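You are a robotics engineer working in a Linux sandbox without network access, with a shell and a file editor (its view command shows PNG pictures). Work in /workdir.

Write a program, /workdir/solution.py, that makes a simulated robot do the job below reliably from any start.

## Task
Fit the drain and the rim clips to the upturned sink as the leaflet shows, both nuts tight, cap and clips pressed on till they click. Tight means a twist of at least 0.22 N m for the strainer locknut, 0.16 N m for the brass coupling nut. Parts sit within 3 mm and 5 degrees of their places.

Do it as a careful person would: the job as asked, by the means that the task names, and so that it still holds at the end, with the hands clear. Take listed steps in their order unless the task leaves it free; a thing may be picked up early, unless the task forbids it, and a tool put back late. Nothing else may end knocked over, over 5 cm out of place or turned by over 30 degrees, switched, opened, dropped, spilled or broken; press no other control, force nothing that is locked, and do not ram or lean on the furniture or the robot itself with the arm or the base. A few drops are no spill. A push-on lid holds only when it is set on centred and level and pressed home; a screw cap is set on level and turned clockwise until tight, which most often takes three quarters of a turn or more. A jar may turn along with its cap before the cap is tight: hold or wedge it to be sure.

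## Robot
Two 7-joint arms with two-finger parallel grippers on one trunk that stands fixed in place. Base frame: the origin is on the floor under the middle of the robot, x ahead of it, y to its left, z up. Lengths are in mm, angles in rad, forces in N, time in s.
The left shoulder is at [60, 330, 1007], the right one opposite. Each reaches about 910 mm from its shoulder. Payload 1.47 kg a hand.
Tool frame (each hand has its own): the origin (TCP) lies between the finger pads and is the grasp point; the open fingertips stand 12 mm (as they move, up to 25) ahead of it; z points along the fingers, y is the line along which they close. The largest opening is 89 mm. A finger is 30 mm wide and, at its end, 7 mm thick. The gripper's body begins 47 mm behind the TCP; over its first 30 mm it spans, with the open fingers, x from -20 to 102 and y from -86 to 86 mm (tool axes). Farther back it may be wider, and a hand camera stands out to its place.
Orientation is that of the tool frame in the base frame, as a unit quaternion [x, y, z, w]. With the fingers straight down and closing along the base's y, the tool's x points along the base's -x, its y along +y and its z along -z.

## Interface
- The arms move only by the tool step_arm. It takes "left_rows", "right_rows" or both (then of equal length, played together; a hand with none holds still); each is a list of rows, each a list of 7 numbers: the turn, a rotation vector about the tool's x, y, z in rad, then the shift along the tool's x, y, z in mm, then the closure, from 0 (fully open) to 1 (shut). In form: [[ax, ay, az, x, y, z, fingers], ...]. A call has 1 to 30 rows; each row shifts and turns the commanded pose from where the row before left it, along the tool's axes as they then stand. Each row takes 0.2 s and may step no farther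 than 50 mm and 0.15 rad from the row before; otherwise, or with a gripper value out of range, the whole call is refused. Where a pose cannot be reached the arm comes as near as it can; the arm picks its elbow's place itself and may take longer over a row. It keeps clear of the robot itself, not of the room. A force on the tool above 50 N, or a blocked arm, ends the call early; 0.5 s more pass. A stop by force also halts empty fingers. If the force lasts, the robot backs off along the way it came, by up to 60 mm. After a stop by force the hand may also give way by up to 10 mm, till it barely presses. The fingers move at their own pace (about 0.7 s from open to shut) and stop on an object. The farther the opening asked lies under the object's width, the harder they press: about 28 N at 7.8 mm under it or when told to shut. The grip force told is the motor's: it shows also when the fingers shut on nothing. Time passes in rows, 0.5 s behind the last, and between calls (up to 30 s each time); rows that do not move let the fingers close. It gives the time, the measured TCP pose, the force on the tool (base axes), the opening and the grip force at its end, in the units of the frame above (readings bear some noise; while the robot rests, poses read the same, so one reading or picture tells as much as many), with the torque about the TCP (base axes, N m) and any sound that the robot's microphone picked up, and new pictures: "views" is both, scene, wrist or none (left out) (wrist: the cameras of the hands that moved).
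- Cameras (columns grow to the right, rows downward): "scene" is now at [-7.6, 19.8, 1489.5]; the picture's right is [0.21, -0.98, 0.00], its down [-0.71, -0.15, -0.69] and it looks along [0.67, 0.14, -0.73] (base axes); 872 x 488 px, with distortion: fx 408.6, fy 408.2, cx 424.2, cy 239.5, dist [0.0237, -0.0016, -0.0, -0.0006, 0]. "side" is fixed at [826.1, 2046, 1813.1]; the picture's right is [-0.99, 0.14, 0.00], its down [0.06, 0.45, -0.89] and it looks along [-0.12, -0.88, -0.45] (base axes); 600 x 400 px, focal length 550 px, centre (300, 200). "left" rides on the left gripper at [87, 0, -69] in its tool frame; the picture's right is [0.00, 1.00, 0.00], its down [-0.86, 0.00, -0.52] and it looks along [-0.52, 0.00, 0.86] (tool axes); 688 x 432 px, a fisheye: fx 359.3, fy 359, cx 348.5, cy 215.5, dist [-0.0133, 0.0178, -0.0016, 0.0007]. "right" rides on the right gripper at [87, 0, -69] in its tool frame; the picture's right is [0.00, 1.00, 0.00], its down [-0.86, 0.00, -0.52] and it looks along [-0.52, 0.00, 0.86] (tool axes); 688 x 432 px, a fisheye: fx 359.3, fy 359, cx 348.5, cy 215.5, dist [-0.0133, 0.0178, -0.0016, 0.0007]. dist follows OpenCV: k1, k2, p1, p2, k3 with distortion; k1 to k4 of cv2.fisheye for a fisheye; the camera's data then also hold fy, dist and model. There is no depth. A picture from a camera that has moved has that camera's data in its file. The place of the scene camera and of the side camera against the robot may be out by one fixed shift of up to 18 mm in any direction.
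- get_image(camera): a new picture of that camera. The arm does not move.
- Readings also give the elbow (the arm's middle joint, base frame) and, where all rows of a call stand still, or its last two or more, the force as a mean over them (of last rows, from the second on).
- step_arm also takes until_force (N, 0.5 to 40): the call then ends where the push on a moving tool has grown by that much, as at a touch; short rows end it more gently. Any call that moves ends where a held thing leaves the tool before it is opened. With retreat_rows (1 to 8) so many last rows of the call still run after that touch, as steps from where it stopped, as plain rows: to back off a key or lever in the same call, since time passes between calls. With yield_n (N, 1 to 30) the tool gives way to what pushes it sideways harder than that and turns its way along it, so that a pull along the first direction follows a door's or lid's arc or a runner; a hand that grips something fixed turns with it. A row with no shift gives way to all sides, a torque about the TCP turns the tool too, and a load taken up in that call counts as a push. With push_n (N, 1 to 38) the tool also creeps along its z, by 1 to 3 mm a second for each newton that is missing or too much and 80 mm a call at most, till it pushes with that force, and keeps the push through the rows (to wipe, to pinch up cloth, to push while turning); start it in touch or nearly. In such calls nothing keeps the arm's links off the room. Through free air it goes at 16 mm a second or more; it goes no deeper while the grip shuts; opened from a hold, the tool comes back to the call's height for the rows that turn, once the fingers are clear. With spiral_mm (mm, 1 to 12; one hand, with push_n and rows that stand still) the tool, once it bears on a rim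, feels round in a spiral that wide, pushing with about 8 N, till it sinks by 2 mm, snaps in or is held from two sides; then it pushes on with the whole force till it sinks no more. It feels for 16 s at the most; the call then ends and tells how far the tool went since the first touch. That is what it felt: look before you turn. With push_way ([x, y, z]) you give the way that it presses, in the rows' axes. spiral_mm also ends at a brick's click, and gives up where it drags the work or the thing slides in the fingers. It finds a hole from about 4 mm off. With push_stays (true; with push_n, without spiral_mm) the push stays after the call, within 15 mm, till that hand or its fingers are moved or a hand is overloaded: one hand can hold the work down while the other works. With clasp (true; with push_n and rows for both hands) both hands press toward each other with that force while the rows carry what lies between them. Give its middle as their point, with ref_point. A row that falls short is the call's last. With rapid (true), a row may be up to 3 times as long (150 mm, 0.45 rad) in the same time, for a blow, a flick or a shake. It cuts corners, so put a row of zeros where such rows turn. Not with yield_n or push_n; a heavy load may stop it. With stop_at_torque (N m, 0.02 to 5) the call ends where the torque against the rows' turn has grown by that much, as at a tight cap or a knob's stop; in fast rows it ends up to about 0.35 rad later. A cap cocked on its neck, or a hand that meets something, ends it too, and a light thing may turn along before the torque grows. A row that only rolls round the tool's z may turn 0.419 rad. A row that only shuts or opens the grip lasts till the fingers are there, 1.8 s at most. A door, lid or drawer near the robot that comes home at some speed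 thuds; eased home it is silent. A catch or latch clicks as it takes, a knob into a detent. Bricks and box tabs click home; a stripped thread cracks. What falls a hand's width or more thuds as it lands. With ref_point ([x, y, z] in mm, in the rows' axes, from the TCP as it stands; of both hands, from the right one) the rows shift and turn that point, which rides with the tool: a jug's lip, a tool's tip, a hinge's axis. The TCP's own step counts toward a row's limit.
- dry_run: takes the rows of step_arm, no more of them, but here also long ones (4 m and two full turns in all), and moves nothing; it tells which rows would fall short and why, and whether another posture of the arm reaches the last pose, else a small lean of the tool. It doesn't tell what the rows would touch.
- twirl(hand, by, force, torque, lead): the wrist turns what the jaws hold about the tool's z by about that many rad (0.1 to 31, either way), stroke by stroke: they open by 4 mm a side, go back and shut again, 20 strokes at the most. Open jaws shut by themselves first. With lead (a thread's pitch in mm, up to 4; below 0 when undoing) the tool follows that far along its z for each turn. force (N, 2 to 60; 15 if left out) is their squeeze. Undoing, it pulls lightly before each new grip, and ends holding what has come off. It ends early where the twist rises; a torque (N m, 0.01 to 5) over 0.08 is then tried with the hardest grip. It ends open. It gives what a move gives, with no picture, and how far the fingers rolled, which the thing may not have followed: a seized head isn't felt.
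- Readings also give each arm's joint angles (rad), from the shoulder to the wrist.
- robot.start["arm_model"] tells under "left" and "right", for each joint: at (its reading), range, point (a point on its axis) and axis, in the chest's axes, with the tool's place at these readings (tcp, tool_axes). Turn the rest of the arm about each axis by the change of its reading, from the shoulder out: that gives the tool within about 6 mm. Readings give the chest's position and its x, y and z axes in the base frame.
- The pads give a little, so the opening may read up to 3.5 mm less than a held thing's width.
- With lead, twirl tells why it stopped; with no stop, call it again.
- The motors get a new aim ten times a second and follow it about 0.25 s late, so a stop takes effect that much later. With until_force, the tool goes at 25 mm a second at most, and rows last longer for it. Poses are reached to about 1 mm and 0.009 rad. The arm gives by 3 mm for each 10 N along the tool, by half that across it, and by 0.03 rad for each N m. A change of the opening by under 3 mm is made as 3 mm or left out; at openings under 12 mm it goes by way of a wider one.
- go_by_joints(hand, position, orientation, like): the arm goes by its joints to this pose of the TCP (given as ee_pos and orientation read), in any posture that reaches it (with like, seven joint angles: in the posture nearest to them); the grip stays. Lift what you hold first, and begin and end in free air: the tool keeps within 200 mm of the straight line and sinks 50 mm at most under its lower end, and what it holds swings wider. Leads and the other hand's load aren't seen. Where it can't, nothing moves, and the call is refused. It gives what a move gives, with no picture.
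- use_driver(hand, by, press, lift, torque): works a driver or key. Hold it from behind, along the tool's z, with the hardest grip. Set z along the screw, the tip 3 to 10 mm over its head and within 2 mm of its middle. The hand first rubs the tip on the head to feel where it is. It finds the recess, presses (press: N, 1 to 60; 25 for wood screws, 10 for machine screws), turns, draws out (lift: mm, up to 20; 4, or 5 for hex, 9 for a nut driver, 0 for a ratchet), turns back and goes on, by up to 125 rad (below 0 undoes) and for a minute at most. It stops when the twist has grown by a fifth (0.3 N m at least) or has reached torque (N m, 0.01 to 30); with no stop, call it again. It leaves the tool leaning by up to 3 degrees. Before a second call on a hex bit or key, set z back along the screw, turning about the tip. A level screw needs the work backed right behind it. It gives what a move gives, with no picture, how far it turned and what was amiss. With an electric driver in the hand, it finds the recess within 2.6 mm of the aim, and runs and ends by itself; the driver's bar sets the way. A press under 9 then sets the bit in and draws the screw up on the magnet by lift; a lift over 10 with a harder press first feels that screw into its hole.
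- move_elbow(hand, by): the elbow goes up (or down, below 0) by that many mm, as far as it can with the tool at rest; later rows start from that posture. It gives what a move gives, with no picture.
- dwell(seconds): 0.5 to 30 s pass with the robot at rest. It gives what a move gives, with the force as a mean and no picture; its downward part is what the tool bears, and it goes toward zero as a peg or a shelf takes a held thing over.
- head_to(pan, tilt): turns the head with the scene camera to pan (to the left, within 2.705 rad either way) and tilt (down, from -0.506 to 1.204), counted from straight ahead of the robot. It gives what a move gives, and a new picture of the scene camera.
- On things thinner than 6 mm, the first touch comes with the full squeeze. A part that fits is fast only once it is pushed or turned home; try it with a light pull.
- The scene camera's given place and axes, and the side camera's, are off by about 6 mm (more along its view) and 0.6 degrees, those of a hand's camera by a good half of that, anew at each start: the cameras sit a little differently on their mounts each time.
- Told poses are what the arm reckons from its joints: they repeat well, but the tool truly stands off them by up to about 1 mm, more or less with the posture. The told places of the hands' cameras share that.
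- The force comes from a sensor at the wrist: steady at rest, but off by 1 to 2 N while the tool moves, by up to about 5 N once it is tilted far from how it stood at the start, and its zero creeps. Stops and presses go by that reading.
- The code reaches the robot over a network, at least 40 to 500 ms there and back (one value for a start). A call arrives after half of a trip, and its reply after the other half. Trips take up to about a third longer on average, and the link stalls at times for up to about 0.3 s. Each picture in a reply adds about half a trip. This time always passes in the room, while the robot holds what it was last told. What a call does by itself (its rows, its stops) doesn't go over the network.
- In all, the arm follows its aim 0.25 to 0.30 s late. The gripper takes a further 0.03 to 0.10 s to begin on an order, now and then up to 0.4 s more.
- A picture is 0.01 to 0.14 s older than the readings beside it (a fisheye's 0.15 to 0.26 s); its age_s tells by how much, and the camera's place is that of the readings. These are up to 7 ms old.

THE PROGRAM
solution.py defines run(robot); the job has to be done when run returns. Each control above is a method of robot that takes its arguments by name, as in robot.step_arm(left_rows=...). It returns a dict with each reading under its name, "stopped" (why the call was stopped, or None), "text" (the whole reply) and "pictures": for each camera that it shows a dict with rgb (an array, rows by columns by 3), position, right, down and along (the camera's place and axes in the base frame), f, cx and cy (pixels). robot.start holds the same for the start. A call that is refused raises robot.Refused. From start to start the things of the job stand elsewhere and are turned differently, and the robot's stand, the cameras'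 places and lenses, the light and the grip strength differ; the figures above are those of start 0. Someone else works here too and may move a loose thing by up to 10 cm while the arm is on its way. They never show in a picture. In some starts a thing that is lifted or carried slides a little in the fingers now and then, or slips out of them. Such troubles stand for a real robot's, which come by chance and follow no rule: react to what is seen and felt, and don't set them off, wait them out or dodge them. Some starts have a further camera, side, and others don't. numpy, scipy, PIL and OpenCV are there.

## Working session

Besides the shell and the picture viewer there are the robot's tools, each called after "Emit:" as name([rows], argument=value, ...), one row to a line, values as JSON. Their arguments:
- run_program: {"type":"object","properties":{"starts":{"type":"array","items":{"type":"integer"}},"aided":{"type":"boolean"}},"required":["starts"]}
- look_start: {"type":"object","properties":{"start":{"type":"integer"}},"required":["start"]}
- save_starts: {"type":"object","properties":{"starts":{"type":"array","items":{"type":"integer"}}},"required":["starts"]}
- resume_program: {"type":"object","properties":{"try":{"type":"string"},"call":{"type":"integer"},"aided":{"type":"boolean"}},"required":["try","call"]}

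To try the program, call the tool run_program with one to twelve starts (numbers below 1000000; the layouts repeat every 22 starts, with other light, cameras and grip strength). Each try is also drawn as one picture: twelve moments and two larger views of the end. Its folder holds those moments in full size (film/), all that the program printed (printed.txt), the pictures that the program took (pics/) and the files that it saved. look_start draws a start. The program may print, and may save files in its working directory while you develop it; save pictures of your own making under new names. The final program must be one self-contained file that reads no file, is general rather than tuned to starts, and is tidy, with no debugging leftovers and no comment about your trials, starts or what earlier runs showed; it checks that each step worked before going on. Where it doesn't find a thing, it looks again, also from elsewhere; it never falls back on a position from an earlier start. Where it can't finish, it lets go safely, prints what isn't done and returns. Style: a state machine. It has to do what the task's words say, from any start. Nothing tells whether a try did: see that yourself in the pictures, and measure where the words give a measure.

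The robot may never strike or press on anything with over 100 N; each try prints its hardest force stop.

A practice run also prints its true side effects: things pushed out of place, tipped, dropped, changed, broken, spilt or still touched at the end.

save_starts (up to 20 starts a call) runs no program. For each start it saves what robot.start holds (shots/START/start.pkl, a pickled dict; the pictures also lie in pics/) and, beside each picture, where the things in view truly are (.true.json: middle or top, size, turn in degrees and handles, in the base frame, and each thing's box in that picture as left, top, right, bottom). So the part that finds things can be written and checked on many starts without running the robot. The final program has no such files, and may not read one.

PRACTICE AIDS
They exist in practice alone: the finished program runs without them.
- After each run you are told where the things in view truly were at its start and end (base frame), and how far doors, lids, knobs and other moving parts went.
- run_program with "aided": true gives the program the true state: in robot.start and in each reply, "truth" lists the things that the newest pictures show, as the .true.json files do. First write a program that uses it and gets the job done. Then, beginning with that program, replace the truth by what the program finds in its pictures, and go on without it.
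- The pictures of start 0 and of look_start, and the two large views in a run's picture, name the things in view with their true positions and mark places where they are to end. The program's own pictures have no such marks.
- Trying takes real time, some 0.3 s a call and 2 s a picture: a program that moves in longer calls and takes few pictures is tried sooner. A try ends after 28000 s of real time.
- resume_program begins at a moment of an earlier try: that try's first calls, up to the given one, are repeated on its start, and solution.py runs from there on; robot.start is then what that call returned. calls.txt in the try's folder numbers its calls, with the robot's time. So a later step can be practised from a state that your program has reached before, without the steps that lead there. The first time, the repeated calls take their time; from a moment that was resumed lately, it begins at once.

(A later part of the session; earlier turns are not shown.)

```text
truly, at the start (base frame, mm): rubber drain gasket middle [590.0, 295.0, 762.0], turned -90.0 degrees; fiber friction ring middle [590.0, 387.0, 761.0], turned -90.0 degrees; flanged tailpiece washer middle [685.0, 387.0, 766.0], turned -90.0 degrees; chrome tailpiece middle [733.0, -128.0, 789.0], turned 98.0 degrees; strainer locknut middle [685.0, 295.0, 766.0], turned -90.0 degrees; brass coupling nut middle [590.0, -227.0, 760.0], turned -90.0 degrees; pipe dust cap middle [782.0, -210.0, 760.0], turned 117.0 degrees; sink rim clip middle [572.0, 512.0, 759.0], turned 75.0 degrees; sink rim clip middle [745.0, 378.0, 759.0], turned -165.0 degrees; sink rim clip middle [745.0, -307.0, 759.0], turned 78.0 degrees; sink rim clip middle [710.0, -187.0, 759.0], turned -112.0 degrees; upturned bar sink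 middle [710.0, 80.0, 824.0], turned -90.0 degrees
truly, at the end (base frame, mm): rubber drain gasket middle [710.0, 80.0, 854.0], turned -71.0 degrees; fiber friction ring middle [710.0, 79.0, 857.0], turned -100.0 degrees; flanged tailpiece washer middle [96.0, 371.0, 20.0], turned 115.0 degrees; chrome tailpiece middle [130.0, 381.0, 19.0], turned -71.0 degrees; strainer locknut middle [710.0, 80.0, 865.0], turned -136.0 degrees; brass coupling nut middle [590.0, -227.0, 760.0], turned -90.0 degrees; pipe dust cap middle [782.0, -210.0, 760.0], turned 117.0 degrees; sink rim clip middle [572.0, 511.0, 759.0], turned 76.0 degrees; sink rim clip middle [745.0, 378.0, 759.0], turned -165.0 degrees; sink rim clip middle [745.0, -307.0, 759.0], turned 81.0 degrees; sink rim clip middle [710.0, -187.0, 759.0], turned -115.0 degrees
634.2 195.3 891.7] f [-0.8  0.   0. ]  
!! tailpiece, grasp: the fingers did not get hold of it
803 recover
806 plan
806 approach right 1/43/0 w 41.0 c 0.2 stage
   look 48 r [610.  196.  941.8] 1/43/0 q [-0.6 -0.3  0.7  1.1]
   study tailpiece [627.1 196.  876.7] sl 102 sc 0.58 err [ 497.1 -185.   857.7] tilt 91
810 grasp
   feel left 0.0 [618.5 195.2 887.6] f [-1.   0.1  0.3]  
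!! tailpiece, grasp: the fingers did not get hold of it
827 recover
830 plan
830 approach right 1/33/-1 w 41.0 c 0.3 stage
   look 49 r [603.8 196.  945. ] 1/33/-1 q [-0.4 -0.2  0.9  1. ]
   study tailpiece [632.  196.7 878. ] sl 106 sc 0.56 err [ 502.  -184.3  859. ] tilt 91
834 grasp
   feel left 0.0 [625.3 197.  890.4] f [-0.7 -0.1  0.2]  
!! tailpiece, grasp: the fingers did not get hold of it
848 give_up
848 finish
853 report
Not done: tailpiece, coupling nut, cap, rim clip, rim clip, rim clip, rim clip

                                                                                                                                                                                                                                                                                                                                                                                                                                                                                                                                                                                                                                                                                                                                                                                                                                                                                                                                                                                                                                                                                                                                                                                                                                                                                                                                                                                                                                                                                                                                                            
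END 853.2 left: ['tailpiece', 'coupling nut', 'cap', 'rim clip', 'rim clip', 'rim clip', 'rim clip']

start 63: the program ran to its end; ended at 984 s after 391 calls; force stops 0; side effects: none; picture: runs/022_start63/film.png
truly, at the start (base frame, mm): rubber drain gasket middle [590.0, 295.0, 762.0], turned -90.0 degrees; fiber friction ring middle [590.0, 387.0, 761.0], turned -90.0 degrees; flanged tailpiece washer middle [685.0, 387.0, 766.0], turned -90.0 degrees; chrome tailpiece middle [755.0, -150.0, 789.0], turned 54.0 degrees; strainer locknut middle [685.0, 295.0, 766.0], turned -90.0 degrees; brass coupling nut middle [590.0, -227.0, 760.0], turned -90.0 degrees; pipe dust cap middle [764.0, -218.0, 760.0], turned -7.0 degrees; sink rim clip middle [757.0, 491.0, 759.0], turned -12.0 degrees; sink rim clip middle [778.0, 308.0, 759.0], turned 3.0 degrees; sink rim clip middle [695.0, -313.0, 759.0], turned 21.0 degrees; sink rim clip middle [685.0, -227.0, 773.0], turned -90.0 degrees
truly, at the end (base frame, mm): rubber drain gasket middle [710.0, 80.0, 854.0], turned -141.0 degrees; fiber friction ring middle [711.0, 80.0, 857.0], turned -128.0 degrees; flanged tailpiece washer middle [710.0, 80.0, 900.0], turned -115.0 degrees; chrome tailpiece middle [710.0, 80.0, 935.0], turned 64.0 degrees; strainer locknut middle [710.0, 80.0, 865.0], turned -138.0 degrees; brass coupling nut middle [590.0, -227.0, 760.0], turned -90.0 degrees; pipe dust cap middle [764.0, -218.0, 760.0], turned -7.0 degrees; sink rim clip middle [757.0, 491.0, 759.0], turned -12.0 degrees; sink rim clip middle [778.0, 308.0, 759.0], turned 3.0 degrees; sink rim clip middle [695.0, -313.0, 759.0], turned 21.0 degrees; sink rim clip middle [685.0, -227.0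, 773.0], turned -90.0 degrees
3  1.   1.2  1.6  0.   0.4 -1.3]
   swing right [ 644.6  120.  1040.7] [-0.3  0.9  1.2  1.6  0.   0.4 -1.3]  off 0.02
   not there [-0.5  1.9 12.4] [-0.3  1.1  1.2  1.7 -0.   0.2 -1.4]
!! tailpiece, approach: the arm fell short
963 recover
966 plan
966 approach right 86/62/-13 w 41.0 c 1.8 stage
   not there [-0.8  2.5 11.2] [-0.3  1.1  1.2  1.7 -0.   0.2 -1.4]
   not there [  6.1  -5.9 -22.8] [-0.3  1.   1.2  1.6  0.   0.4 -1.3]
   swing right [ 644.6  119.8 1040.4] [-0.3  0.9  1.2  1.6  0.   0.4 -1.3]  off 0.04
   not there [ 0.2  1.6 11.7] [-0.3  1.1  1.2  1.7 -0.   0.2 -1.4]
!! tailpiece, approach: the arm fell short
976 give_up
976 finish
   not there [  2.6  -2.1 -11.5] [-0.3  1.   1.2  1.6  0.   0.4 -1.3]
   swing right [ 508.9 -350.4 1040.4] [-0.  -0.5  0.   2.5 -0.   0.6  0. ]  off 0.00
984 report
Not done: tailpiece, coupling nut, cap, rim clip, rim clip, rim clip, rim clip

                                                                                                                                                                                                                                                                                                                                                                                                                                                                                                                                                                                                                                                                                                                                                                                                                                                                                                                                                                                                                                                                                                                                                                                                                                                                                                                                                                                                                                                                                                                               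                             
END 983.8 left: ['tailpiece', 'coupling nut', 'cap', 'rim clip', 'rim clip', 'rim clip', 'rim clip']

start 64: the program ran to its end; ended at 1133 s after 500 calls; force stops 0; side effects: none; picture: runs/022_start64/film.png
truly, at the start (base frame, mm): rubber drain gasket middle [590.0, 345.0, 762.0], turned -90.0 degrees; fiber friction ring middle [590.0, 437.0, 761.0], turned -90.0 degrees; flanged tailpiece washer middle [685.0, 437.0, 766.0], turned -90.0 degrees; chrome tailpiece middle [752.0, -177.0, 789.0], turned 18.0 degrees; strainer locknut middle [685.0, 345.0, 766.0], turned -90.0 degrees; brass coupling nut middle [590.0, -177.0, 760.0], turned -90.0 degrees; pipe dust cap middle [590.0, -85.0, 760.0], turned -90.0 degrees; sink rim clip middle [630.0, 532.0, 759.0], turned -5.0 degrees; sink rim clip middle [734.0, 558.0, 759.0], turned 103.0 degrees; sink rim clip middle [548.0, -315.0, 752.0], turned -90.0 degrees; sink rim clip middle [752.0, -66.0, 759.0], turned 127.0 degrees
truly, at the end (base frame, mm): rubber drain gasket middle [711.0, 130.0, 854.0], turned -125.0 degrees; fiber friction ring middle [711.0, 129.0, 857.0], turned -117.0 degrees; flanged tailpiece washer middle [711.0, 130.0, 900.0], turned -125.0 degrees; chrome tailpiece middle [711.0, 130.0, 935.0], turned 36.0 degrees; strainer locknut middle [710.0, 130.0, 865.0], turned -114.0 degrees; brass coupling nut middle [710.0, 130.0, 895.0], turned -89.0 degrees; pipe dust cap middle [711.0, 130.0, 969.0], turned -74.0 degrees; sink rim clip middle [651.0, 265.0, 776.0], turned 89.0 degrees; sink rim clip middle [771.0, 264.0, 776.0], turned 90.0 degrees; sink rim clip middle [649.0, -5.0, 776.0], turned -90.0 degrees;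 sink rim clip middle [769.0, -6.0, 776.0], turned -91.0 degrees
, 824.0]]
1089 insert
   feel left 0.0 [651.9 288.3 784.6] f [-0.5 -0.3  3.9] part [651.9 265.6   2.9]
1094 release
1098 inspect
   look 64 l [651.1 315.5 829.2] -91/60/0 q [ 1.   0.1  1.1 -1.9]
   on_place rim clip [651.2 266.1 778.8] sl 0 sc 0.81 err [0.2 1.1 1.8] tilt 0
1101 press_home
   feel left 7.1 [647.6 269.3 826.7] f [ 0.2 -0.8  0.3]  
   press 26 4.4 [ -4.1   0.8 -19. ] [647.8 269.1 826.8] clicks 1
   > 1114.2 ['heard: snap'] 
   push 38 [-2.1  0.4 -9.8] [647.5 268.7 825.1] f [-6.8 -0.2 40.9] gap 0.0 clicks 2
   not there [ -1.3   0.2 -17.6] [-0.8  0.6  0.9  2.2  0.4  0.  -1.2]
   not there [-3.5  1.6 -7.3] [-0.8  0.6  0.9  2.2  0.4  0.1 -1.2]
1119 inspect
   look 65 l [651.5 314.5 829.5] -90/60/0 q [ 1.   0.1  1.1 -1.9]
   on_place rim clip [651.5 265.6 776.8] sl 0 sc 0.80 err [0.5 0.6 0.8] tilt 0
rim clip fitted
1124 begin
1124 finish
   swing left [ 508.3  560.  1112.6] [-0.5 -0.3 -0.   2.1  0.   0.8 -0. ]  off 0.01
1133 report
All parts are fitted.

                                                                                                                                                                                                                                                                                                                                                                                                                                                                                                                                                                                                                                                                                                                                                                                                                                                                                                                                                                                                                                                                                                                                                                                                                                                                                                                                                                                                            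                                                                                                                                                
END 1132.8 left: []

start 65: the program ran to its end; ended at 1121 s after 458 calls; force stops 0; side effects: none; picture: runs/022_start65/film.png
truly, at the start (base frame, mm): rubber drain gasket middle [590.0, 345.0, 762.0], turned -90.0 degrees; fiber friction ring middle [590.0, 437.0, 761.0], turned -90.0 degrees; flanged tailpiece washer middle [685.0, 437.0, 766.0], turned -90.0 degrees; chrome tailpiece middle [685.0, -85.0, 789.0], turned -90.0 degrees; strainer locknut middle [685.0, 345.0, 766.0], turned -90.0 degrees; brass coupling nut middle [781.0, -112.0, 760.0], turned -25.0 degrees; pipe dust cap middle [590.0, -85.0, 760.0], turned -90.0 degrees; sink rim clip middle [714.0, 490.0, 759.0], turned -28.0 degrees; sink rim clip middle [730.0, 572.0, 753.0], turned 90.0 degrees; sink rim clip middle [552.0, -254.0, 759.0], turned 149.0 degrees; sink rim clip middle [705.0, -155.0, 759.0], turned -124.0 degrees; upturned bar sink middle [710.0, 130.0, 824.0], turned -90.0 degrees
truly, at the end (base frame, mm): rubber drain gasket middle [709.0, 129.0, 854.0], turned -108.0 degrees; fiber friction ring middle [709.0, 130.0, 857.0], turned -119.0 degrees; flanged tailpiece washer middle [709.0, 130.0, 900.0], turned -120.0 degrees; chrome tailpiece middle [709.0, 130.0, 935.0], turned -69.0 degrees; strainer locknut middle [709.0, 130.0, 865.0], turned -122.0 degrees; brass coupling nut middle [709.0, 130.0, 895.0], turned 4.0 degrees; pipe dust cap middle [709.0, 130.0, 969.0], turned -59.0 degrees; sink rim clip middle [769.0, 265.0, 776.0], turned 90.0 degrees; sink rim clip middle [731.0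, 574.0, 752.0], turned 90.0 degrees; sink rim clip middle [768.0, -5.0, 776.0], turned -91.0 degrees; sink rim clip middle [648.0, -5.0, 776.0], turned -90.0 degrees
t -93/60/0 w 28 c 1.1 
!! rim clip, approach: the hand cannot get to its place
1094 recover
1098 plan
1098 approach left -93/60/0 w 28 c 1.1 
!! rim clip, approach: the hand cannot get to its place
1098 recover
1100 plan
1100 approach left -93/60/0 w 28 c 1.1 
!! rim clip, approach: the hand cannot get to its place
1100 recover
1103 plan
1103 approach left -93/60/0 w 28 c 1.1 
!! rim clip, approach: the hand cannot get to its place
1103 recover
1106 plan
1106 approach left -93/60/0 w 28 c 1.1 
!! rim clip, approach: the hand cannot get to its place
1106 recover
1109 plan
1109 approach left -93/60/0 w 28 c 1.1 
!! rim clip, approach: the hand cannot get to its place
1109 recover
1112 plan
1112 approach left -93/60/0 w 28 c 1.1 
!! rim clip, approach: the hand cannot get to its place
1112 recover
1115 plan
1115 approach left -93/60/0 w 28 c 1.1 
!! rim clip, approach: the hand cannot get to its place
1115 give_up
1115 finish
1121 report
Not done: rim clip

                                                                                                                                                                                                                                                                                                                                                                                                                                                                                                                                                                                                                                                                                                                                                                                                                                                                                                                                                                                                                                                                                                                                                                                                                                                                                                                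                                                                                                                                                                                                                                            
END 1120.8 left: ['rim clip']
```

```bash
cd /workdir; for s in 47 48 52 54 56 58 59 60 61 63 64 65; do echo "== $s"; grep "^!!" runs/022_start$s/printed.txt | cut -c4-100 | uniq -c | head -12; done
```

```text
== 47
      2 tailpiece, inspect: it sits askew
      2 tailpiece, approach: it is not where it was seen
      1 tailpiece, approach: its pose is not clear
      2 tailpiece, grasp: the fingers did not get hold of it
      6 tailpiece, approach: its pose is not clear
== 48
      1 tailpiece, approach: it is not where it was seen
      1 coupling nut, insert: it does not go on
      3 coupling nut, wind_nut: it is not tight yet
      1 rim clip, approach: its pose is not clear
      1 rim clip, plan: there is no way to get hold of it
      1 rim clip, approach: it is not where it was seen
      6 rim clip, plan: there is no way to get hold of it
      1 rim clip, plan: it is not where it was seen
      1 rim clip, approach: its pose is not clear
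      1 rim clip, plan: there is no way to get hold of it
== 52
      1 tailpiece, insert: it does not go on
      1 tailpiece, inspect: it sits askew
      2 coupling nut, wind_nut: it is not tight yet
      2 rim clip, approach: its pose is not clear
      8 rim clip, plan: there is no way to get hold of it
      1 rim clip, approach: it is not where it was seen
== 54
== 56
      2 coupling nut, wind_nut: it is not tight yet
== 58
      1 rim clip, grasp: the fingers did not get hold of it
      2 rim clip, approach: it is not where it was seen
     13 rim clip, grasp: something is in the way of the fingers
== 59
      1 rubber gasket, press_ring: it does not go down
      1 tailpiece, press_home: it does not go home
      1 tailpiece, approach: its pose is not clear
      1 tailpiece, plan: there is no way to get hold of it
      1 tailpiece, approach: its pose is not clear
      1 tailpiece, approach: it is not where it was seen
      2 tailpiece, grasp: the fingers did not get hold of it
      3 tailpiece, approach: it is not where it was seen
      1 tailpiece, approach: its pose is not clear
      2 tailpiece, grasp: the fingers did not get hold of it
== 60
      1 rim clip, grasp: the fingers did not get hold of it
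      1 rim clip, approach: it is not where it was seen
== 61
      2 tailpiece, approach: it is not where it was seen
     11 tailpiece, grasp: the fingers did not get hold of it
== 63
      2 tailpiece, inspect: it sits askew
      1 tailpiece, approach: it is not where it was seen
      7 tailpiece, approach: its pose is not clear
      3 tailpiece, approach: the arm fell short
== 64
      1 rubber gasket, press_ring: it does not go down
      1 coupling nut, wind_nut: it is not tight yet
      1 rim clip, approach: it is not where it was seen
== 65
      1 rim clip, approach: its pose is not clear
      1 rim clip, plan: there is no way to get hold of it
      1 rim clip, approach: its pose is not clear
      1 rim clip, approach: it is not where it was seen
      9 rim clip, approach: the hand cannot get to its place
```

```bash
cd /workdir; for s in 63 61; do echo "== $s"; awk '/washer fitted/{f=1} f' runs/022_start$s/printed.txt | cut -c1-170 | awk '/ align/{g=1} g' | head -32; done
```

```text
== 63
339 align
   feel left 0.0 [698.4  75.6 968.1] f [-0.1 -0.6 -0.4] part [707.6  80.6 157. ]
   look 23 r [698.2  75.7 967.9] 30/59/0 q [-0.1  0.2 -0.3 -0.1]
   in hand tailpiece [707.8  80.9 946. ] sl 0 sc 0.89 err [ 0.8 -0.1 -0. ] tilt 1 slid [-0.1  0.1  0.4] [-0.   0.2 -0.1]
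   sight True [706.8  79.8 752. ] -0.1 [[710.0, 80.0, 824.0]]
347 insert
   feel left 8.4 [697.1  75.6 965.2] f [-0.3 -0.4  0.4] part [706.9  80.8 153.8]
   press 19 6.8 [ -1.4  -1.  -22.9] [697.3  75.5 965. ] clicks 0
   feel left 9.7 [697.5  73.5 965.1] f [ 0.1 -0.3  0.3] part [706.9  78.9 153.7]
   press 19 6.7 [ -1.7  -1.8 -22.6] [697.2  73.8 964.9] clicks 0
   feel left 8.2 [698.7  74.6 964.5] f [-0.2 -0.5  0.6] part [708.5  80.4 153.2]
   press 19 6.2 [ -2.3  -1.7 -24.8] [698.4  75.  964.3] clicks 0
   feel left 11.4 [697.6  72.4 966.9] f [ 0.2 -0.1  0.2] part [707.1  77.6 155.5]
   press 19 8.5 [ -2.5  -2.3 -27.5] [696.9  72.2 963.1] clicks 0
   feel left 10.6 [695.1  76.4 966.1] f [ 0.2 -0.3  1.1] part [704.9  81.9 154.8]
   press 19 7.8 [ -2.5  -0.9 -25.5] [695.7  75.8 963.9] clicks 0
   feel left 9.8 [698.6  74.  964.9] f [ 0.2 -0.4  0.7] part [708.2  79.5 153.5]
   press 19 6.5 [ -2.4  -2.  -26.1] [698.1  74.  961.7] clicks 0
401 release
405 inspect
   look 24 r [ 674.9   61.  1001.5] 30/60/0 q [-0.1  0.2 -0.3 -0.1]
   on_place tailpiece [705.5  80.4 940.9] sl 13 sc 0.76 err [-0.5  2.4 -0.1] tilt 12
!! tailpiece, inspect: it sits askew
407 recover
410 plan
410 approach right 45/73/0 w 38 c 0.0 stage
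   look 25 r [672.9  49.1 999. ] 45/73/0 q [ 0.5 -0.5 -0.6  0. ]
   on_place tailpiece [706.1  78.6 935.7] sl 2 sc 0.57 err [ 0.1  0.6 -5.3] tilt 12
415 grasp
   feel left 0.0 [697.6  70.4 956.6] f [-0.1 -0.3  0. ]  
   shut 38 38.0
422 lift
== 61
373 align
   feel left 0.0 [698.7  75.  968.3] f [-0.6  0.1 -0.7] part [708.8  80.6 157.9]
   look 23 r [698.4  74.9 968. ] 30/60/0 q [-0.2 -0.1 -0.3  0.2]
   in hand tailpiece [708.3  80.5 947. ] sl 0 sc 0.90 err [-0.7 -0.5  0. ] tilt 0 slid [-0.  -0.   0.1] [ 0. -0.  0.]
   sight True [709.6  79.7 752. ] 0.0 [[710.0, 80.0, 824.0]]
382 insert
   feel left 9.7 [700.1  74.4 964.7] f [-0.6  0.3  0.2] part [710.3  80.3 154.3]
   press 19 7.3 [ -1.4  -0.7 -23.5] [699.9  74.6 962.3] clicks 0
   feel left 8.9 [698.8  73.9 963.3] f [-0.8  0.3 -0.8] part [708.7  79.5 152.8]
   press 19 5.8 [ -0.9  -2.  -29.7] [698.   72.8 959. ] clicks 0
402 release
406 inspect
   look 24 r [ 676.    60.8 1003.5] 30/60/0 q [-0.2 -0.1 -0.2  0.2]
   on_place tailpiece [709.4  80.  938.4] sl 5 sc 0.71 err [0.4 0.  0.4] tilt 8
408 press_home
   feel left 8.6 [ 709.    80.4 1003.8] f [-0.7  0.   1.1]  
   press 26 1.7 [ -0.5  -2.  -32.5] [ 708.1   80.2 1003.1] clicks 0
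   push 38 [ -0.1  -0.6 -10. ] [711.   81.  988.6] f [ 3.   3.3 22.7] gap 25.9 clicks 0
   not there [ -3.3  -2.5 -27.2] [ 0.5  0.6  0.   1.4 -0.1  0.5  0.1]
430 inspect
   > 431.9 ['heard: thud'] 
   > 432.9 ['heard: thud'] 
   look 25 r [ 678.2   60.4 1001.6] 30/60/0 q [-0.2 -0.2 -0.2  0.2]
   on_place None
   look 26 r [642.7  40.  990.4] 30/60/0 q [-0.3 -0.1 -0.3  0.2]
   on_place None
436 search
   look 27 r [ 649.7 -269.   996.9] 0/15/0 q [-0.4  0.1  0.9  0.1]
   survey rim cl [743.2 379.3] 0.73; coupli [ 589.6 -226.1] 0.54; cap [ 781.4 -210.1] 0.75; rim cl [ 709.7 -185.6] 0.78; rim cl [ 744.2 -306.8] 0.73; rim cl [ 490.8 -249.
   survey rim cl [743.2 379.3] 0.73; coupli [ 589.6 -226.1] 0.54; cap [ 781.4 -210.1] 0.75; rim cl [ 709.7 -185.6] 0.78; rim cl [ 744.2 -306.8] 0.73; tailpi [ 494.8 -231.
441 plan
441 approach right 90/-30/0 w 38 c 0.7 
```

```bash
cd /workdir; ls; ls runs | tail -30; wc src/*.py; cat src/s5.py
```

```text
__pycache__
dev
pics
runs
shots
solution.py
src
start0
tools_list.py
018_start5
018_start7
018_start8
018_start9
019_start4
020_start44
020_start46
020_start47
020_start48
020_start49
020_start50
020_start52
020_start53
020_start54
020_start55
020_start56
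020_start59
021_start0
022_start47
022_start48
022_start52
022_start54
022_start56
022_start58
022_start59
022_start60
022_start61
022_start63
022_start64
022_start65
  392  2274 16836 src/s1.py
  230  1449 12077 src/s2.py
  215  1443 11286 src/s3.py
  486  2883 23244 src/s4.py
  628  3188 28230 src/s5.py
 1951 11237 91673 total


# ---------------------------------------------------------------- the job

MOST_SETBACKS, MOST_STATES = 12, 160    # for one part

# Where to try a part that does not go on: ahead of the hand, where the camera is less sure, and aside.
RIM_TAPS = sorted((np.array([ahead + aside % 2 / 2, 0.9 * aside, 0])
                   for ahead in range(-4, 4) for aside in range(-2, 3)),
                  key=lambda tap: np.hypot(0.6 * tap[0], tap[1]))[:21]
TAB_TAPS = [ahead * X for ahead in (0, -0.7, 0.7, -1.4, 1.4, -2.1, 2.1, -2.8, 2.8)]


@dataclass(eq=False)
class Step:
    """One part to be fitted."""
    kind: Kind
    hand: str
    home: np.ndarray      # its pose in the sink's frame
    placed: bool = False  # whether it was let go of at its place
    fast: bool = False    # whether it has been felt or heard to be fast
    lost: bool = False    # whether its last setback was a fall
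    stuck: bool = False   # whether it would not come off again
    presses: int = 0      # how often it has been pressed since it was gripped
    setbacks: int = 0
    searches: int = 0
    states: int = 0


class Job:
    """The state machine. A state is a method that does its part and returns the next state."""

    def __init__(self, robot):
        self.robot = robot
        self.arms = {hand: Arm(robot, hand) for hand in ("left", "right")}
        self.steps = [Step(kind, kind.hand, pose(kind.home * Z)) for kind in DRAIN_PARTS]
        self.steps += [Step(CLIP, "left" if tab[1] > 0 else "right", pose(tab)) for tab in TABS]
        self.scene = Scene(pose([710, 130, BOARD_TOP]))
        self.arm = self.arms["left"]    # the arm at work
        self.part = None                # the loose part that it is after
        self.hold = None                # how it will grip that
        self.staging = None             # the pose to which it moves that first, if any
        self.clicks = 0                 # how many clicks had been heard when it was gripped
        self.wary = False               # whether an arm has met something unseen during this step

    @property
    def step(self):
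        return self.steps[0]

    @property
    def place(self):
        return self.scene.sink @ self.step.home

    def clicks_heard(self):
        return sum(arm.clicks for arm in self.arms.values())

    def run(self):
        state = self.locate
        while state:
            try:
                state = self.watched(state())
            except (Trouble, self.robot.Refused) as trouble:
                state = self.after(trouble, state)

    def watched(self, state):
        """Keeps a step from going round in circles."""
        if self.steps:
            self.step.states += 1
            if self.step.states > MOST_STATES and state not in (self.finish, self.report, None):
                return self.give_up
        return state

    def after(self, trouble, state):
        """The state that follows a setback."""
        print(f"{self.step.kind.name if self.steps else 'end'}, {state.__name__}: {trouble}")
        if state == self.finish:
            return self.report
        if state == self.give_up or not self.steps:
            return self.finish
        self.step.setbacks += 1
        self.step.lost = isinstance(trouble, Dropped)
        if self.step.lost:
            self.step.placed = length((self.arm.at - self.place)[:2, 3]) < 60
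        if self.step.setbacks > MOST_SETBACKS:
            return self.give_up
        return self.locate if state == self.locate else self.recover

    # ---- moving about

    def parking(self, arm):
        place = apply(self.scene.board, [-200, 430 * arm.side, 270])
        return pose(place, tool_axes(arm.bearing(place), 30 * DEG))

    def travel(self, arm, goal):
        """Takes an arm over everything to a pose. Tells whether it got there."""
        care = {"until_force": 15} if self.wary else {}
        if not arm.follow(Relief(self.scene).route(arm, arm.within_reach(goal)), **care):
            self.wary = self.wary or arm.was_overloaded()
            raise Trouble(arm.stopped)
        return arm.is_there()

    def change_posture(self, arm, poses, least):
        """Swings an arm, high over the first of some poses, into a posture with more leeway for them."""
        top = max(at[2, 3] + solid.skin(50)[:, 2].max() for shape, at in self.scene.assembly()
                  for solid in shape.solids)
        start, end = (arm.within_reach(shifted(at, max(top + 135 - at[2, 3], 0) * Z), 40)
                      for at in (arm.aim, poses[0]))
        postures = arm.postures([end, *poses], least)
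        if postures:
            self.travel(arm, start)
            arm.swing_to(end, postures)

    def go(self, arm, goal, *then):
        """Takes an arm to a pose, in a posture from which it can go on through others."""
        way = Relief(self.scene).route(arm, arm.within_reach(goal))
        leeway = arm.leeway(arm.joints, [arm.aim, *way, *then])
        if leeway < (0.2 if arm.held else 0.4):
            self.change_posture(arm, [goal, *then], leeway + 0.1)
        if not self.travel(arm, goal):
            self.change_posture(arm, [goal], 0)
            if not self.travel(arm, goal):
                raise Trouble("the arm fell short")

    def park(self, arm):
        if not arm.parked:
            self.go(arm, self.parking(arm))
            arm.parked = True

    def take_turn(self, hand):
        """Gets the other arm out of the way."""
        for arm in self.arms.values():
            if arm.hand != hand:
                self.arm = arm
                self.park(arm)
        self.arm = self.arms[hand]
        return self.arm

    def clear(self, tool):
        """A pose, raised as far as the gripper needs."""
        rise = Relief(self.scene).lift(tool, self.arm.gap, WIDEST * (1 - self.arm.closure))
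        return shifted(tool, max(rise + 1, 0) * Z)

    def stance(self, tool):
        """Where the tool is when it holds the step's part at its place, from its pose in the part's frame."""
        seat = best_seat(self.arm, Relief(self.scene), self.step.kind, tool, self.place)
        if seat is None:
            raise Trouble("the hand cannot get to its place")
        return seat @ tool

    def way_on(self, tool):
        """The tool poses that lead there: one that shows the place past the part, one just over it, the last."""
        kind, seat = self.step.kind, self.stance(tool)
        hover = shifted(seat, (kind.entry - kind.home + 4) * Z)
        ahead = turn(tool_angles(hover)[0] * Z) @ X
        return self.clear(shifted(hover, 12 * Z - kind.stand_off * ahead)), hover, seat

    # ---- finding things

    def locate(self):
        """Finds the sink, and with it the board."""
        left, right = self.arms.values()
        right.swing_to(self.parking(right), right.postures([self.parking(right)]))
        for across in (0, 200, -150):
            tool = outlook(apply(self.scene.board, across * Y), 0, 31 * DEG, 380)
            left.swing_to(tool, left.postures([tool]))
            sink = find_sink([left.look()])
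            if sink is not None:
                self.scene, right.parked = Scene(sink), True
                return self.begin
        raise Trouble("the sink is not in sight")

    def begin(self):
        """Starts on the next part."""
        self.wary = False
        if not self.steps:
            return self.finish
        return self.plan if self.scene.loose and not self.arms[self.step.hand].parked else self.search

    def outlooks(self):
        """Where to look for a part, the likeliest places first: (hand, target, tilt, distance)."""
        side = self.arms[self.step.hand].side
        spots = [(-10, 270, 31, 380), (-50, 350, 15, 340), (-10, 0, 31, 400), (-150, 160, 10, 340),
                 (120, 250, 45, 380), (-10, -270, 31, 380), (-150, -160, 10, 340), (120, -250, 45, 380),
                 (-20, 540, 31, 380), (-20, -540, 31, 380)]
        return [("left" if y * side >= 0 else "right", apply(self.scene.board, [x, y * side, 0]), tilt, distance)
                for x, y, tilt, distance in spots]

    def search(self):
        """Looks over the bench, from one place after another, until the part is seen."""
        step, outlooks = self.step, self.outlooks()
        if step.searches >= 2 * len(outlooks):
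            return self.give_up
        hand, target, tilt, distance = outlooks[step.searches % len(outlooks)]
        step.searches += 1
        arm = self.take_turn(hand)
        arm.open_to(WIDEST)
        self.go(arm, outlook(target, 0, tilt * DEG, distance))
        view, astray = arm.look(), step.setbacks > 0 or step.searches > 1
        kinds = [kind for kind in DRAIN_PARTS + [CLIP] if any(s.kind is kind for s in self.steps)]
        self.scene.survey(view, [k for k in kinds if k.hand in (hand, "")], self.scene.sites(hand), False)
        if astray:
            self.scene.survey(view, [step.kind], self.scene.sites(), True)
        if self.candidates():
            return self.plan
        return self.inspect if step.searches % len(outlooks) == 3 else self.search

    def candidates(self):
        """The loose parts that could serve for this step.

        Those that keep failing wait for a longer search. Clips stay on their side while they can.
        """
        parts = [part for part in self.scene.loose
                 if part.kind is self.step.kind and 2 * (part.tries - 1) <= self.step.searches]
        if self.step.kind is not CLIP:
            return sorted(parts, key=lambda part: -part.score)[:1]
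        side = self.arms[self.step.hand].side
        near = [part for part in parts if apply(inverse(self.scene.board), part.middle)[1] * side > 0]
        return near or (parts if self.step.searches > 5 else [])

    def is_round_drain(self, part):
        """Whether a part is the gasket and sits round the drain, where it clings."""
        place = apply(inverse(self.scene.sink), part.middle)
        return part.kind is GASKET and length(place[:2]) < 18 and place[2] < DRAIN_TOP - 5

    # ---- fetching

    def choose(self, parts):
        """Settles on one of some parts and on a hold, or on moving it to where one can be had."""
        fitter = self.arms[self.step.hand]
        reliefs = {part: Relief(self.scene, part) for part in parts}
        holds = {part: best_hold(fitter, reliefs[part], [] if part.perched else fitting_grips(part.kind), part.at)
                 for part in parts}
        for part in sorted(parts, key=lambda p: (p.score < SURE, p.tries, holds[p].cost if holds[p] else 99)):
            carriers = sorted(self.arms.values(), key=lambda arm: arm is not fitter)
            way = (fitter, holds[part], None) if holds[part] else plan_shift(
                self.scene, reliefs[part], part, carriers, fitter)
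            if way:
                arm, self.hold, self.staging = way
                self.part = part
                return self.take_turn(arm.hand)
        return None

    def plan(self):
        parts = self.candidates()
        if not parts:
            return self.search
        if self.is_round_drain(parts[0]):
            self.scene.loose.remove(parts[0])
            self.step.placed = True
            return self.press_ring
        if self.choose(parts):
            return self.approach
        self.part = min(parts, key=lambda part: part.tries)
        arm = self.take_turn(self.step.hand)
        arm.open_to(WIDEST)
        self.go(arm, self.clear(outlook(self.part.middle, arm.bearing(self.part.middle), 35 * DEG, 230)))
        self.study()
        if self.choose([self.part]):
            return self.approach
        self.part.tries += 1
        raise Trouble("there is no way to get hold of it")

    def study(self):
        """Takes a close look at the part that the arm is after."""
        view, part = self.arm.look(), self.part
        seen = self.scene.on_place(view, part.kind, self.step.home) if part.perched else self.scene.study(view, part)
        if seen is None:
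            self.scene.loose.remove(part)
            raise Trouble("it is not where it was seen")
        part.at, part.score = part.kind.spun_like(seen.at, part.at), seen.score

    def approach(self):
        """Brings the open fingers before the part, and looks again till it lies as expected."""
        for attempt in range(4):
            arm, grip, before = self.arm, self.hold.grip, self.part.at
            tool = before @ grip.tool
            then = self.way_on(grip.tool) if self.staging is None else [self.staging @ grip.tool]
            arm.open_to(self.hold.opening)
            self.go(arm, approach_to(tool), tool, shifted(tool, 100 * Z), *then)
            self.study()
            same = hold(arm, Relief(self.scene, self.part), self.hold.wish, self.part.at)
            if same and is_near(tool, self.part.at @ same.grip.tool):
                self.hold = same
                return self.grasp
            if (attempt or self.part.tries) and is_near(before, self.part.at, 5, 10):
                self.part.at = before
                return self.grasp
            if not self.choose([self.part]):
                break
            if self.arm is arm and is_near(tool, self.part.at @ self.hold.grip.tool):
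                return self.grasp
        self.part.tries += 1
        raise Trouble("its pose is not clear")

    def grasp(self):
        arm, part, grip = self.arm, self.part, self.hold.grip
        tool = part.at @ grip.tool
        arm.open_to(self.hold.opening)
        arm.move(approach_to(tool))
        arm.bring(np.zeros(3), approach_to(tool)[:3, 3])
        goal = shifted(tool, (arm.aim - approach_to(tool))[:3, 3] - (1.5 if part.kind is GASKET else 0) * Z)
        try:
            if arm.feel(goal, 5) > 3:
                raise Trouble("something is in the way of the fingers")
            arm.shut(grip.width)
        except Trouble:
            arm.let_go(self.hold.opening)
            arm.withdraw(approach_to(arm.at))
            raise
        self.scene.loose.remove(part)
        self.clicks, self.step.placed, self.step.presses = self.clicks_heard(), False, 0
        short = apply(inverse(tool), arm.at[:3, 3]) * [1, 0, 1]
        arm.held, arm.width = Part(part.kind, shifted(inverse(grip.tool), -short)), grip.width
        return self.lift

    def lift(self):
        """Raises the part gently, so that nothing comes along that it is caught on."""
        arm, start = self.arm, self.arm.at
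        if not arm.feel(shifted(start, 20 * Z), 4.5 if arm.held.kind is CLIP else 7):
            return self.carry if self.staging is None else self.set_down
        arm.move(start)
        arm.let_go(self.hold.opening)
        arm.withdraw(approach_to(arm.at))
        self.step.placed = self.step.stuck = length((start - self.place)[:2, 3]) < 45
        if not self.step.placed:
            self.part.tries += 1
            self.scene.loose.append(self.part)
        raise Trouble("it is stuck")

    def set_down(self):
        """Puts the held part where it can be gripped anew, or else back where it was."""
        arm, part = self.arm, self.part
        if self.staging is None:
            part.tries += 1
        else:
            part.at, part.perched = self.staging, False
        tool = part.at @ inverse(arm.held.at)
        self.go(arm, shifted(tool, 20 * Z))
        arm.feel(shifted(tool, -3 * Z), 3)
        arm.let_go(arm.width + 10)
        self.scene.loose.append(part)
        arm.withdraw(approach_to(arm.at))
        return self.plan

    # ---- setting on

    def way_ahead(self):
        """The way on for the part as it is held. If there is none, it is to go back where it lay."""
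        try:
            return self.way_on(inverse(self.arm.held.at))
        except Trouble:
            self.staging = self.part.at
            raise

    def take_aim(self, doubt):
        """Measures the part in the hand and its place in one picture. Returns how far they were off."""
        arm, step, view = self.arm, self.step, self.arm.look()
        before = view.tool @ arm.held.at
        seen = find_in_hand(view, step.kind, before)
        if seen is None:
            raise Trouble("it cannot be made out in the fingers")
        arm.held.at = inverse(view.tool) @ seen.at
        if not self.scene.sight(view, step.kind, step.home, doubt, [(step.kind.shape, seen.at)]) and doubt > 1:
            raise Trouble("its place cannot be made out")
        return np.linalg.norm(apply(seen.at, step.kind.skin) - apply(before, step.kind.skin), axis=1).max()

    def carry(self):
        """Takes the part to where the camera sees both it and its place."""
        self.go(self.arm, *self.way_ahead())
        self.take_aim(3)
        return self.align

    def align(self):
        """Holds the part just over its place, and makes sure that it has not slid meanwhile."""
        arm = self.arm
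        for _ in range(4):
            hover = self.way_ahead()[1]
            if arm.feel(hover, 8) > 3:
                raise Trouble("something is in its way")
            if not arm.is_there():
                self.go(arm, hover)
            if self.take_aim(0.6) < 2.5:
                arm.move(self.way_ahead()[1])
                return self.insert
        raise Trouble("it keeps sliding in the fingers")

    def insert(self):
        """Lowers the part. Where it comes to bear too high, tries again a little to the side."""
        arm, kind = self.arm, self.step.kind
        foot, centre = arm.held.at[:3, 3], self.place[:3, 3] - kind.home * Z
        sag = apply(arm.aim, foot)[2] - apply(arm.aim @ arm.held.at, kind.skin)[:, 2].min()
        centre[2] += 0 if kind.is_round else sag
        level, spot, ends = kind.entry + 3, centre, []
        taps, ahead = RIM_TAPS if kind.is_round else TAB_TAPS, turn(tool_angles(arm.aim)[0] * Z)
        while kind is not GASKET and len(ends) < len(taps):
            offset = ahead @ taps[len(ends)] * (1.3 if kind is CAP else 1)
            arm.bring(foot, spot + offset + level * Z)
            arm.feel(shifted(arm.aim, (kind.home - level - 2) * Z), 5 if kind in (CAP, CLIP) else 3.5)
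            if kind is TAILPIECE:
                arm.press(19, apply(arm.at, foot)[2] - self.place[2, 3] - 1)
            end = apply(arm.at, foot)[2] - centre[2]
            if end < kind.deep or (kind is WASHER and ends and end < max(ends) - 1.8):
                return self.release
            if ends and end < min(ends) - 6:
                spot, ends = spot + offset, []
            ends.append(end)
            level = end + 2.5
            arm.shift((level - apply(arm.aim, foot)[2] + centre[2]) * Z)
        if kind is GASKET:
            arm.bring(foot, centre + kind.deep * Z)
            return self.release
        raise Trouble("it does not go on")

    def release(self):
        arm = self.arm
        arm.move(arm.at)
        self.step.placed = True
        arm.let_go(arm.width + 12)
        arm.withdraw(shifted(arm.at, 15 * Z) if self.step.kind is GASKET else approach_to(arm.at))
        return self.inspect

    # ---- fastening

    def look_at_place(self):
        """The step's part as it sits on its place, or None if two pictures don't show it."""
        step, kind = self.step, self.step.kind
        arm = self.take_turn("left" if kind is BRASS_NUT else step.hand)
        arm.open_to(WIDEST)
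        tool = approach_to(self.stance(fitting_grips(FIBRE if kind is GASKET else kind)[0].tool))
        for back in (0, 30):
            self.go(arm, self.clear(tool @ pose(-back * (X + Z))))
            view = arm.look()
            if kind in (GASKET, FIBRE, LOCKNUT):
                self.scene.sight(view, kind, step.home, 1.5)
            part = self.scene.on_place(view, kind, step.home)
            if part:
                return part
        return None

    def inspect(self):
        """Looks at the part on its place, and decides what is left to do about it."""
        step, kind, part = self.step, self.step.kind, self.look_at_place()
        step.placed = part is not None
        if part is None:
            step.fast = False
            return self.search
        offset = (part.at - self.place)[:3, 3]
        if kind in (CAP, CLIP) and self.clicks_heard() > self.clicks:
            step.fast = True
        is_on = step.fast or offset[2] < kind.deep - kind.home
        askew = (slant(part.at) > 10 * DEG or length(offset[:2]) > (7 if is_on else 4)
                 or (kind is WASHER and offset[2] > 2.2) or (step.presses > 1 and not step.fast))
        if askew and not step.stuck and not self.is_round_drain(part):
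            step.placed, step.fast, part.perched = False, False, True
            self.scene.loose.append(part)
            raise Trouble("it sits askew")
        if step.fast or kind is WASHER or (kind in (FIBRE, TAILPIECE) and offset[2] < 1.8):
            step.fast = False
            if offset[2] > 3.5 or slant(part.at) > 10 * DEG:
                raise Trouble("it is not home")
            print(f"{kind.name} fitted")
            self.scene.fitted.append(Part(kind, self.steps.pop(0).home))
            return self.begin
        self.part = part
        return {GASKET: self.press_ring, FIBRE: self.press_ring, LOCKNUT: self.wind_locknut,
                BRASS_NUT: self.wind_nut}.get(kind, self.press_home)

    def press_ring(self):
        """Pushes a ring down with a fingertip on either side, close to the drain so that they don't slip off."""
        step, arm = self.step, self.take_turn(self.step.hand)
        floor = self.scene.sink[:3, 3]
        heading = arm.bearing(floor) + (0, -70, 70)[step.presses % 3] * DEG
        over = pose(floor + (DRAIN_TOP + 5 + tip_of(60)) * Z, tool_axes(heading, 0))
        step.presses += 1

        def height():
            return arm.at[2, 3] - tip_of(arm.gap) - floor[2]
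        arm.open_to(60)
        self.go(arm, over)
        arm.bring(np.zeros(3), over[:3, 3])
        arm.feel(shifted(arm.aim, -14 * Z))
        for width, end in ((NECK, THREAD_TOP + 1), (THREAD, step.kind.home + step.kind.height)):
            arm.let_go(width + 0.8)
            arm.move(arm.at)
            arm.feel(shifted(arm.aim, (end - height() - 1) * Z), 5)
            arm.press(30, height() - end)
            step.fast = height() < end + 2
            if not step.fast:
                break
        arm.let_go(70)
        arm.withdraw(over)
        if not step.fast:
            raise Trouble("it does not go down")
        return self.inspect

    def wind_locknut(self):
        arm, width = self.arm, 2 * LOCKNUT.radius
        home = pose(self.place[:3, 3] + (tip_of(width) + 3) * Z, tool_axes(arm.bearing(self.place[:3, 3]), 0))
        tool = shifted(home, max(self.part.at[2, 3] - self.place[2, 3], 0) * Z)
        arm.open_to(width + 14)
        over = shifted(tool, 15 * Z)
        arm.move(over)
        arm.bring(np.zeros(3), over[:3, 3])
        arm.feel(shifted(arm.aim, -15 * Z))
        arm.shut(width)
        while not self.step.fast and arm.at[2, 3] > home[2, 3] - 2.5:
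            left = (arm.at[2, 3] - home[2, 3] + 3) * np.pi
            arm.read(self.robot.twirl(hand=arm.hand, by=min(max(left, 5), 31), force=20, torque=0.3, lead=2),
                     restart=True)
            if arm.stopped:
                arm.shut(width)
                arm.follow([turned(arm.aim, -0.05 * row * Z, arm.aim[:3, 3]) for row in range(1, 13)],
                           stop_at_torque=0.33)
                self.step.fast = "torque" in (arm.stopped or "")
                break
        arm.move(arm.at)
        arm.let_go(width + 14)
        arm.withdraw(approach_to(arm.at))
        if not self.step.fast:
            raise Trouble("it is not tight yet")
        return self.inspect

    def wind_nut(self):
        """Turns the coupling nut from the side, stroke by stroke, as the tailpiece stands over it."""
        arm, width, centre = self.arm, 2 * BRASS_NUT.radius, 13 * Z
        axis = np.append(self.part.at[:2, 3], self.place[2, 3] + 11.5)
        bearing, height = arm.bearing(axis), max(self.part.at[2, 3] - self.place[2, 3], 0)

        def at(twist, height):
            return pose(axis + height * Z, tool_axes(bearing + twist, 60 * DEG)) @ pose(-centre)

        def sweep(twist, height, pace, **options):
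            ends = [[arm.twist(arm.aim @ pose(centre)), apply(arm.aim, centre)[2] - axis[2]], [twist, height]]
            count = int(abs(twist - ends[0][0]) / pace) + 2
            arm.follow([at(*station) for station in np.linspace(*ends, count)[1:]], centre, **options)
        arm.open_to(width + 14)
        self.go(arm, approach_to(at(0, height)))
        if arm.feel(at(0, height)) > 3:
            raise Trouble("something is in the way of the fingers")
        stops = 0
        for _ in range(18):
            first, last = (20 * DEG, -25 * DEG) if stops else (72 * DEG, -73 * DEG)
            sweep(first, height, 0.36, rapid=True)
            if not arm.is_there():
                break
            arm.shut(width)
            height = max(height - (first - last) / np.pi, 0)
            sweep(last, height, 0.05 if stops else 0.14, stop_at_torque=0.33)
            stops = stops + 1 if "torque" in (arm.stopped or "") else 0
            arm.let_go(width + 14)
            arm.aim = arm.at
            if stops == 2:
                break
        sweep(0, height, 0.14)
        arm.withdraw(approach_to(arm.at))
        self.step.fast = stops == 2
        if not self.step.fast:
            raise Trouble("it is not tight yet")
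        return self.inspect

    def press_home(self):
        """Presses on the top of the tailpiece, the cap or a clip with the fingertips."""
        arm, kind, part = self.arm, self.step.kind, self.part
        gap, top = 27 if kind.is_round else 0, apply(part.at, kind.height * Z)
        self.scene.fitted.append(Part(kind, inverse(self.scene.sink) @ part.at))
        try:
            tool = best_press(arm, Relief(self.scene), top, gap)
            if tool is None:
                raise Trouble("the hand cannot get at it")
            arm.open_to(gap)
            self.go(arm, shifted(tool, 10 * Z))
        finally:
            self.scene.fitted.pop()
        edge, clicks = apply(inverse(tool), top), arm.clicks
        self.step.presses += 1
        arm.bring(edge, top + 8 * Z)
        arm.feel(shifted(arm.aim, -16 * Z), 3)
        left = apply(arm.at, edge)[2] - self.place[2, 3] - kind.height
        way = arm.press(26, left - 0.5 if kind is TAILPIECE else left + 3)
        if arm.clicks == clicks and (kind is not TAILPIECE or
                                     apply(arm.at, edge)[2] > self.place[2, 3] + kind.height + 1):
            arm.push(38, way)
        left = apply(arm.at, edge)[2] - self.place[2, 3] - kind.height
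        arm.withdraw(shifted(tool, 15 * Z))
        self.step.fast = left < 1.5 if kind is TAILPIECE else arm.clicks > clicks
        if not self.step.fast:
            raise Trouble("it does not go home")
        return self.inspect

    # ---- setbacks and the end

    def recover(self):
        """Lets things settle, then goes on from what the hand still holds."""
        arm = self.arm
        arm.aim = arm.at
        arm.wait(5)
        if arm.held:
            return self.carry if self.staging is None and self.step.setbacks % 3 else self.set_down
        arm.let_go(min(arm.gap + 12, WIDEST))
        self.step.searches = 0
        if self.step.placed:
            return self.inspect
        return self.search if self.step.lost else self.plan

    def give_up(self):
        if self.arm.held:
            self.staging = None
            self.set_down()
        return self.finish

    def finish(self):
        """Lowers what is still held till it rests, lets go, and takes both hands clear."""
        for arm in self.arms.values():
            if arm.held:
                arm.held = None
                arm.feel(shifted(arm.at, (BOARD_TOP - arm.at[2, 3]) * Z), 3)
            if not arm.parked:
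                arm.let_go(min(arm.gap + 12, WIDEST))
            self.park(arm)
        return self.report

    def report(self):
        names = [step.kind.name for step in self.steps]
        print("Not done: " + ", ".join(names) if names else "All parts are fitted.")


def run(robot):
    Job(robot).run()
```

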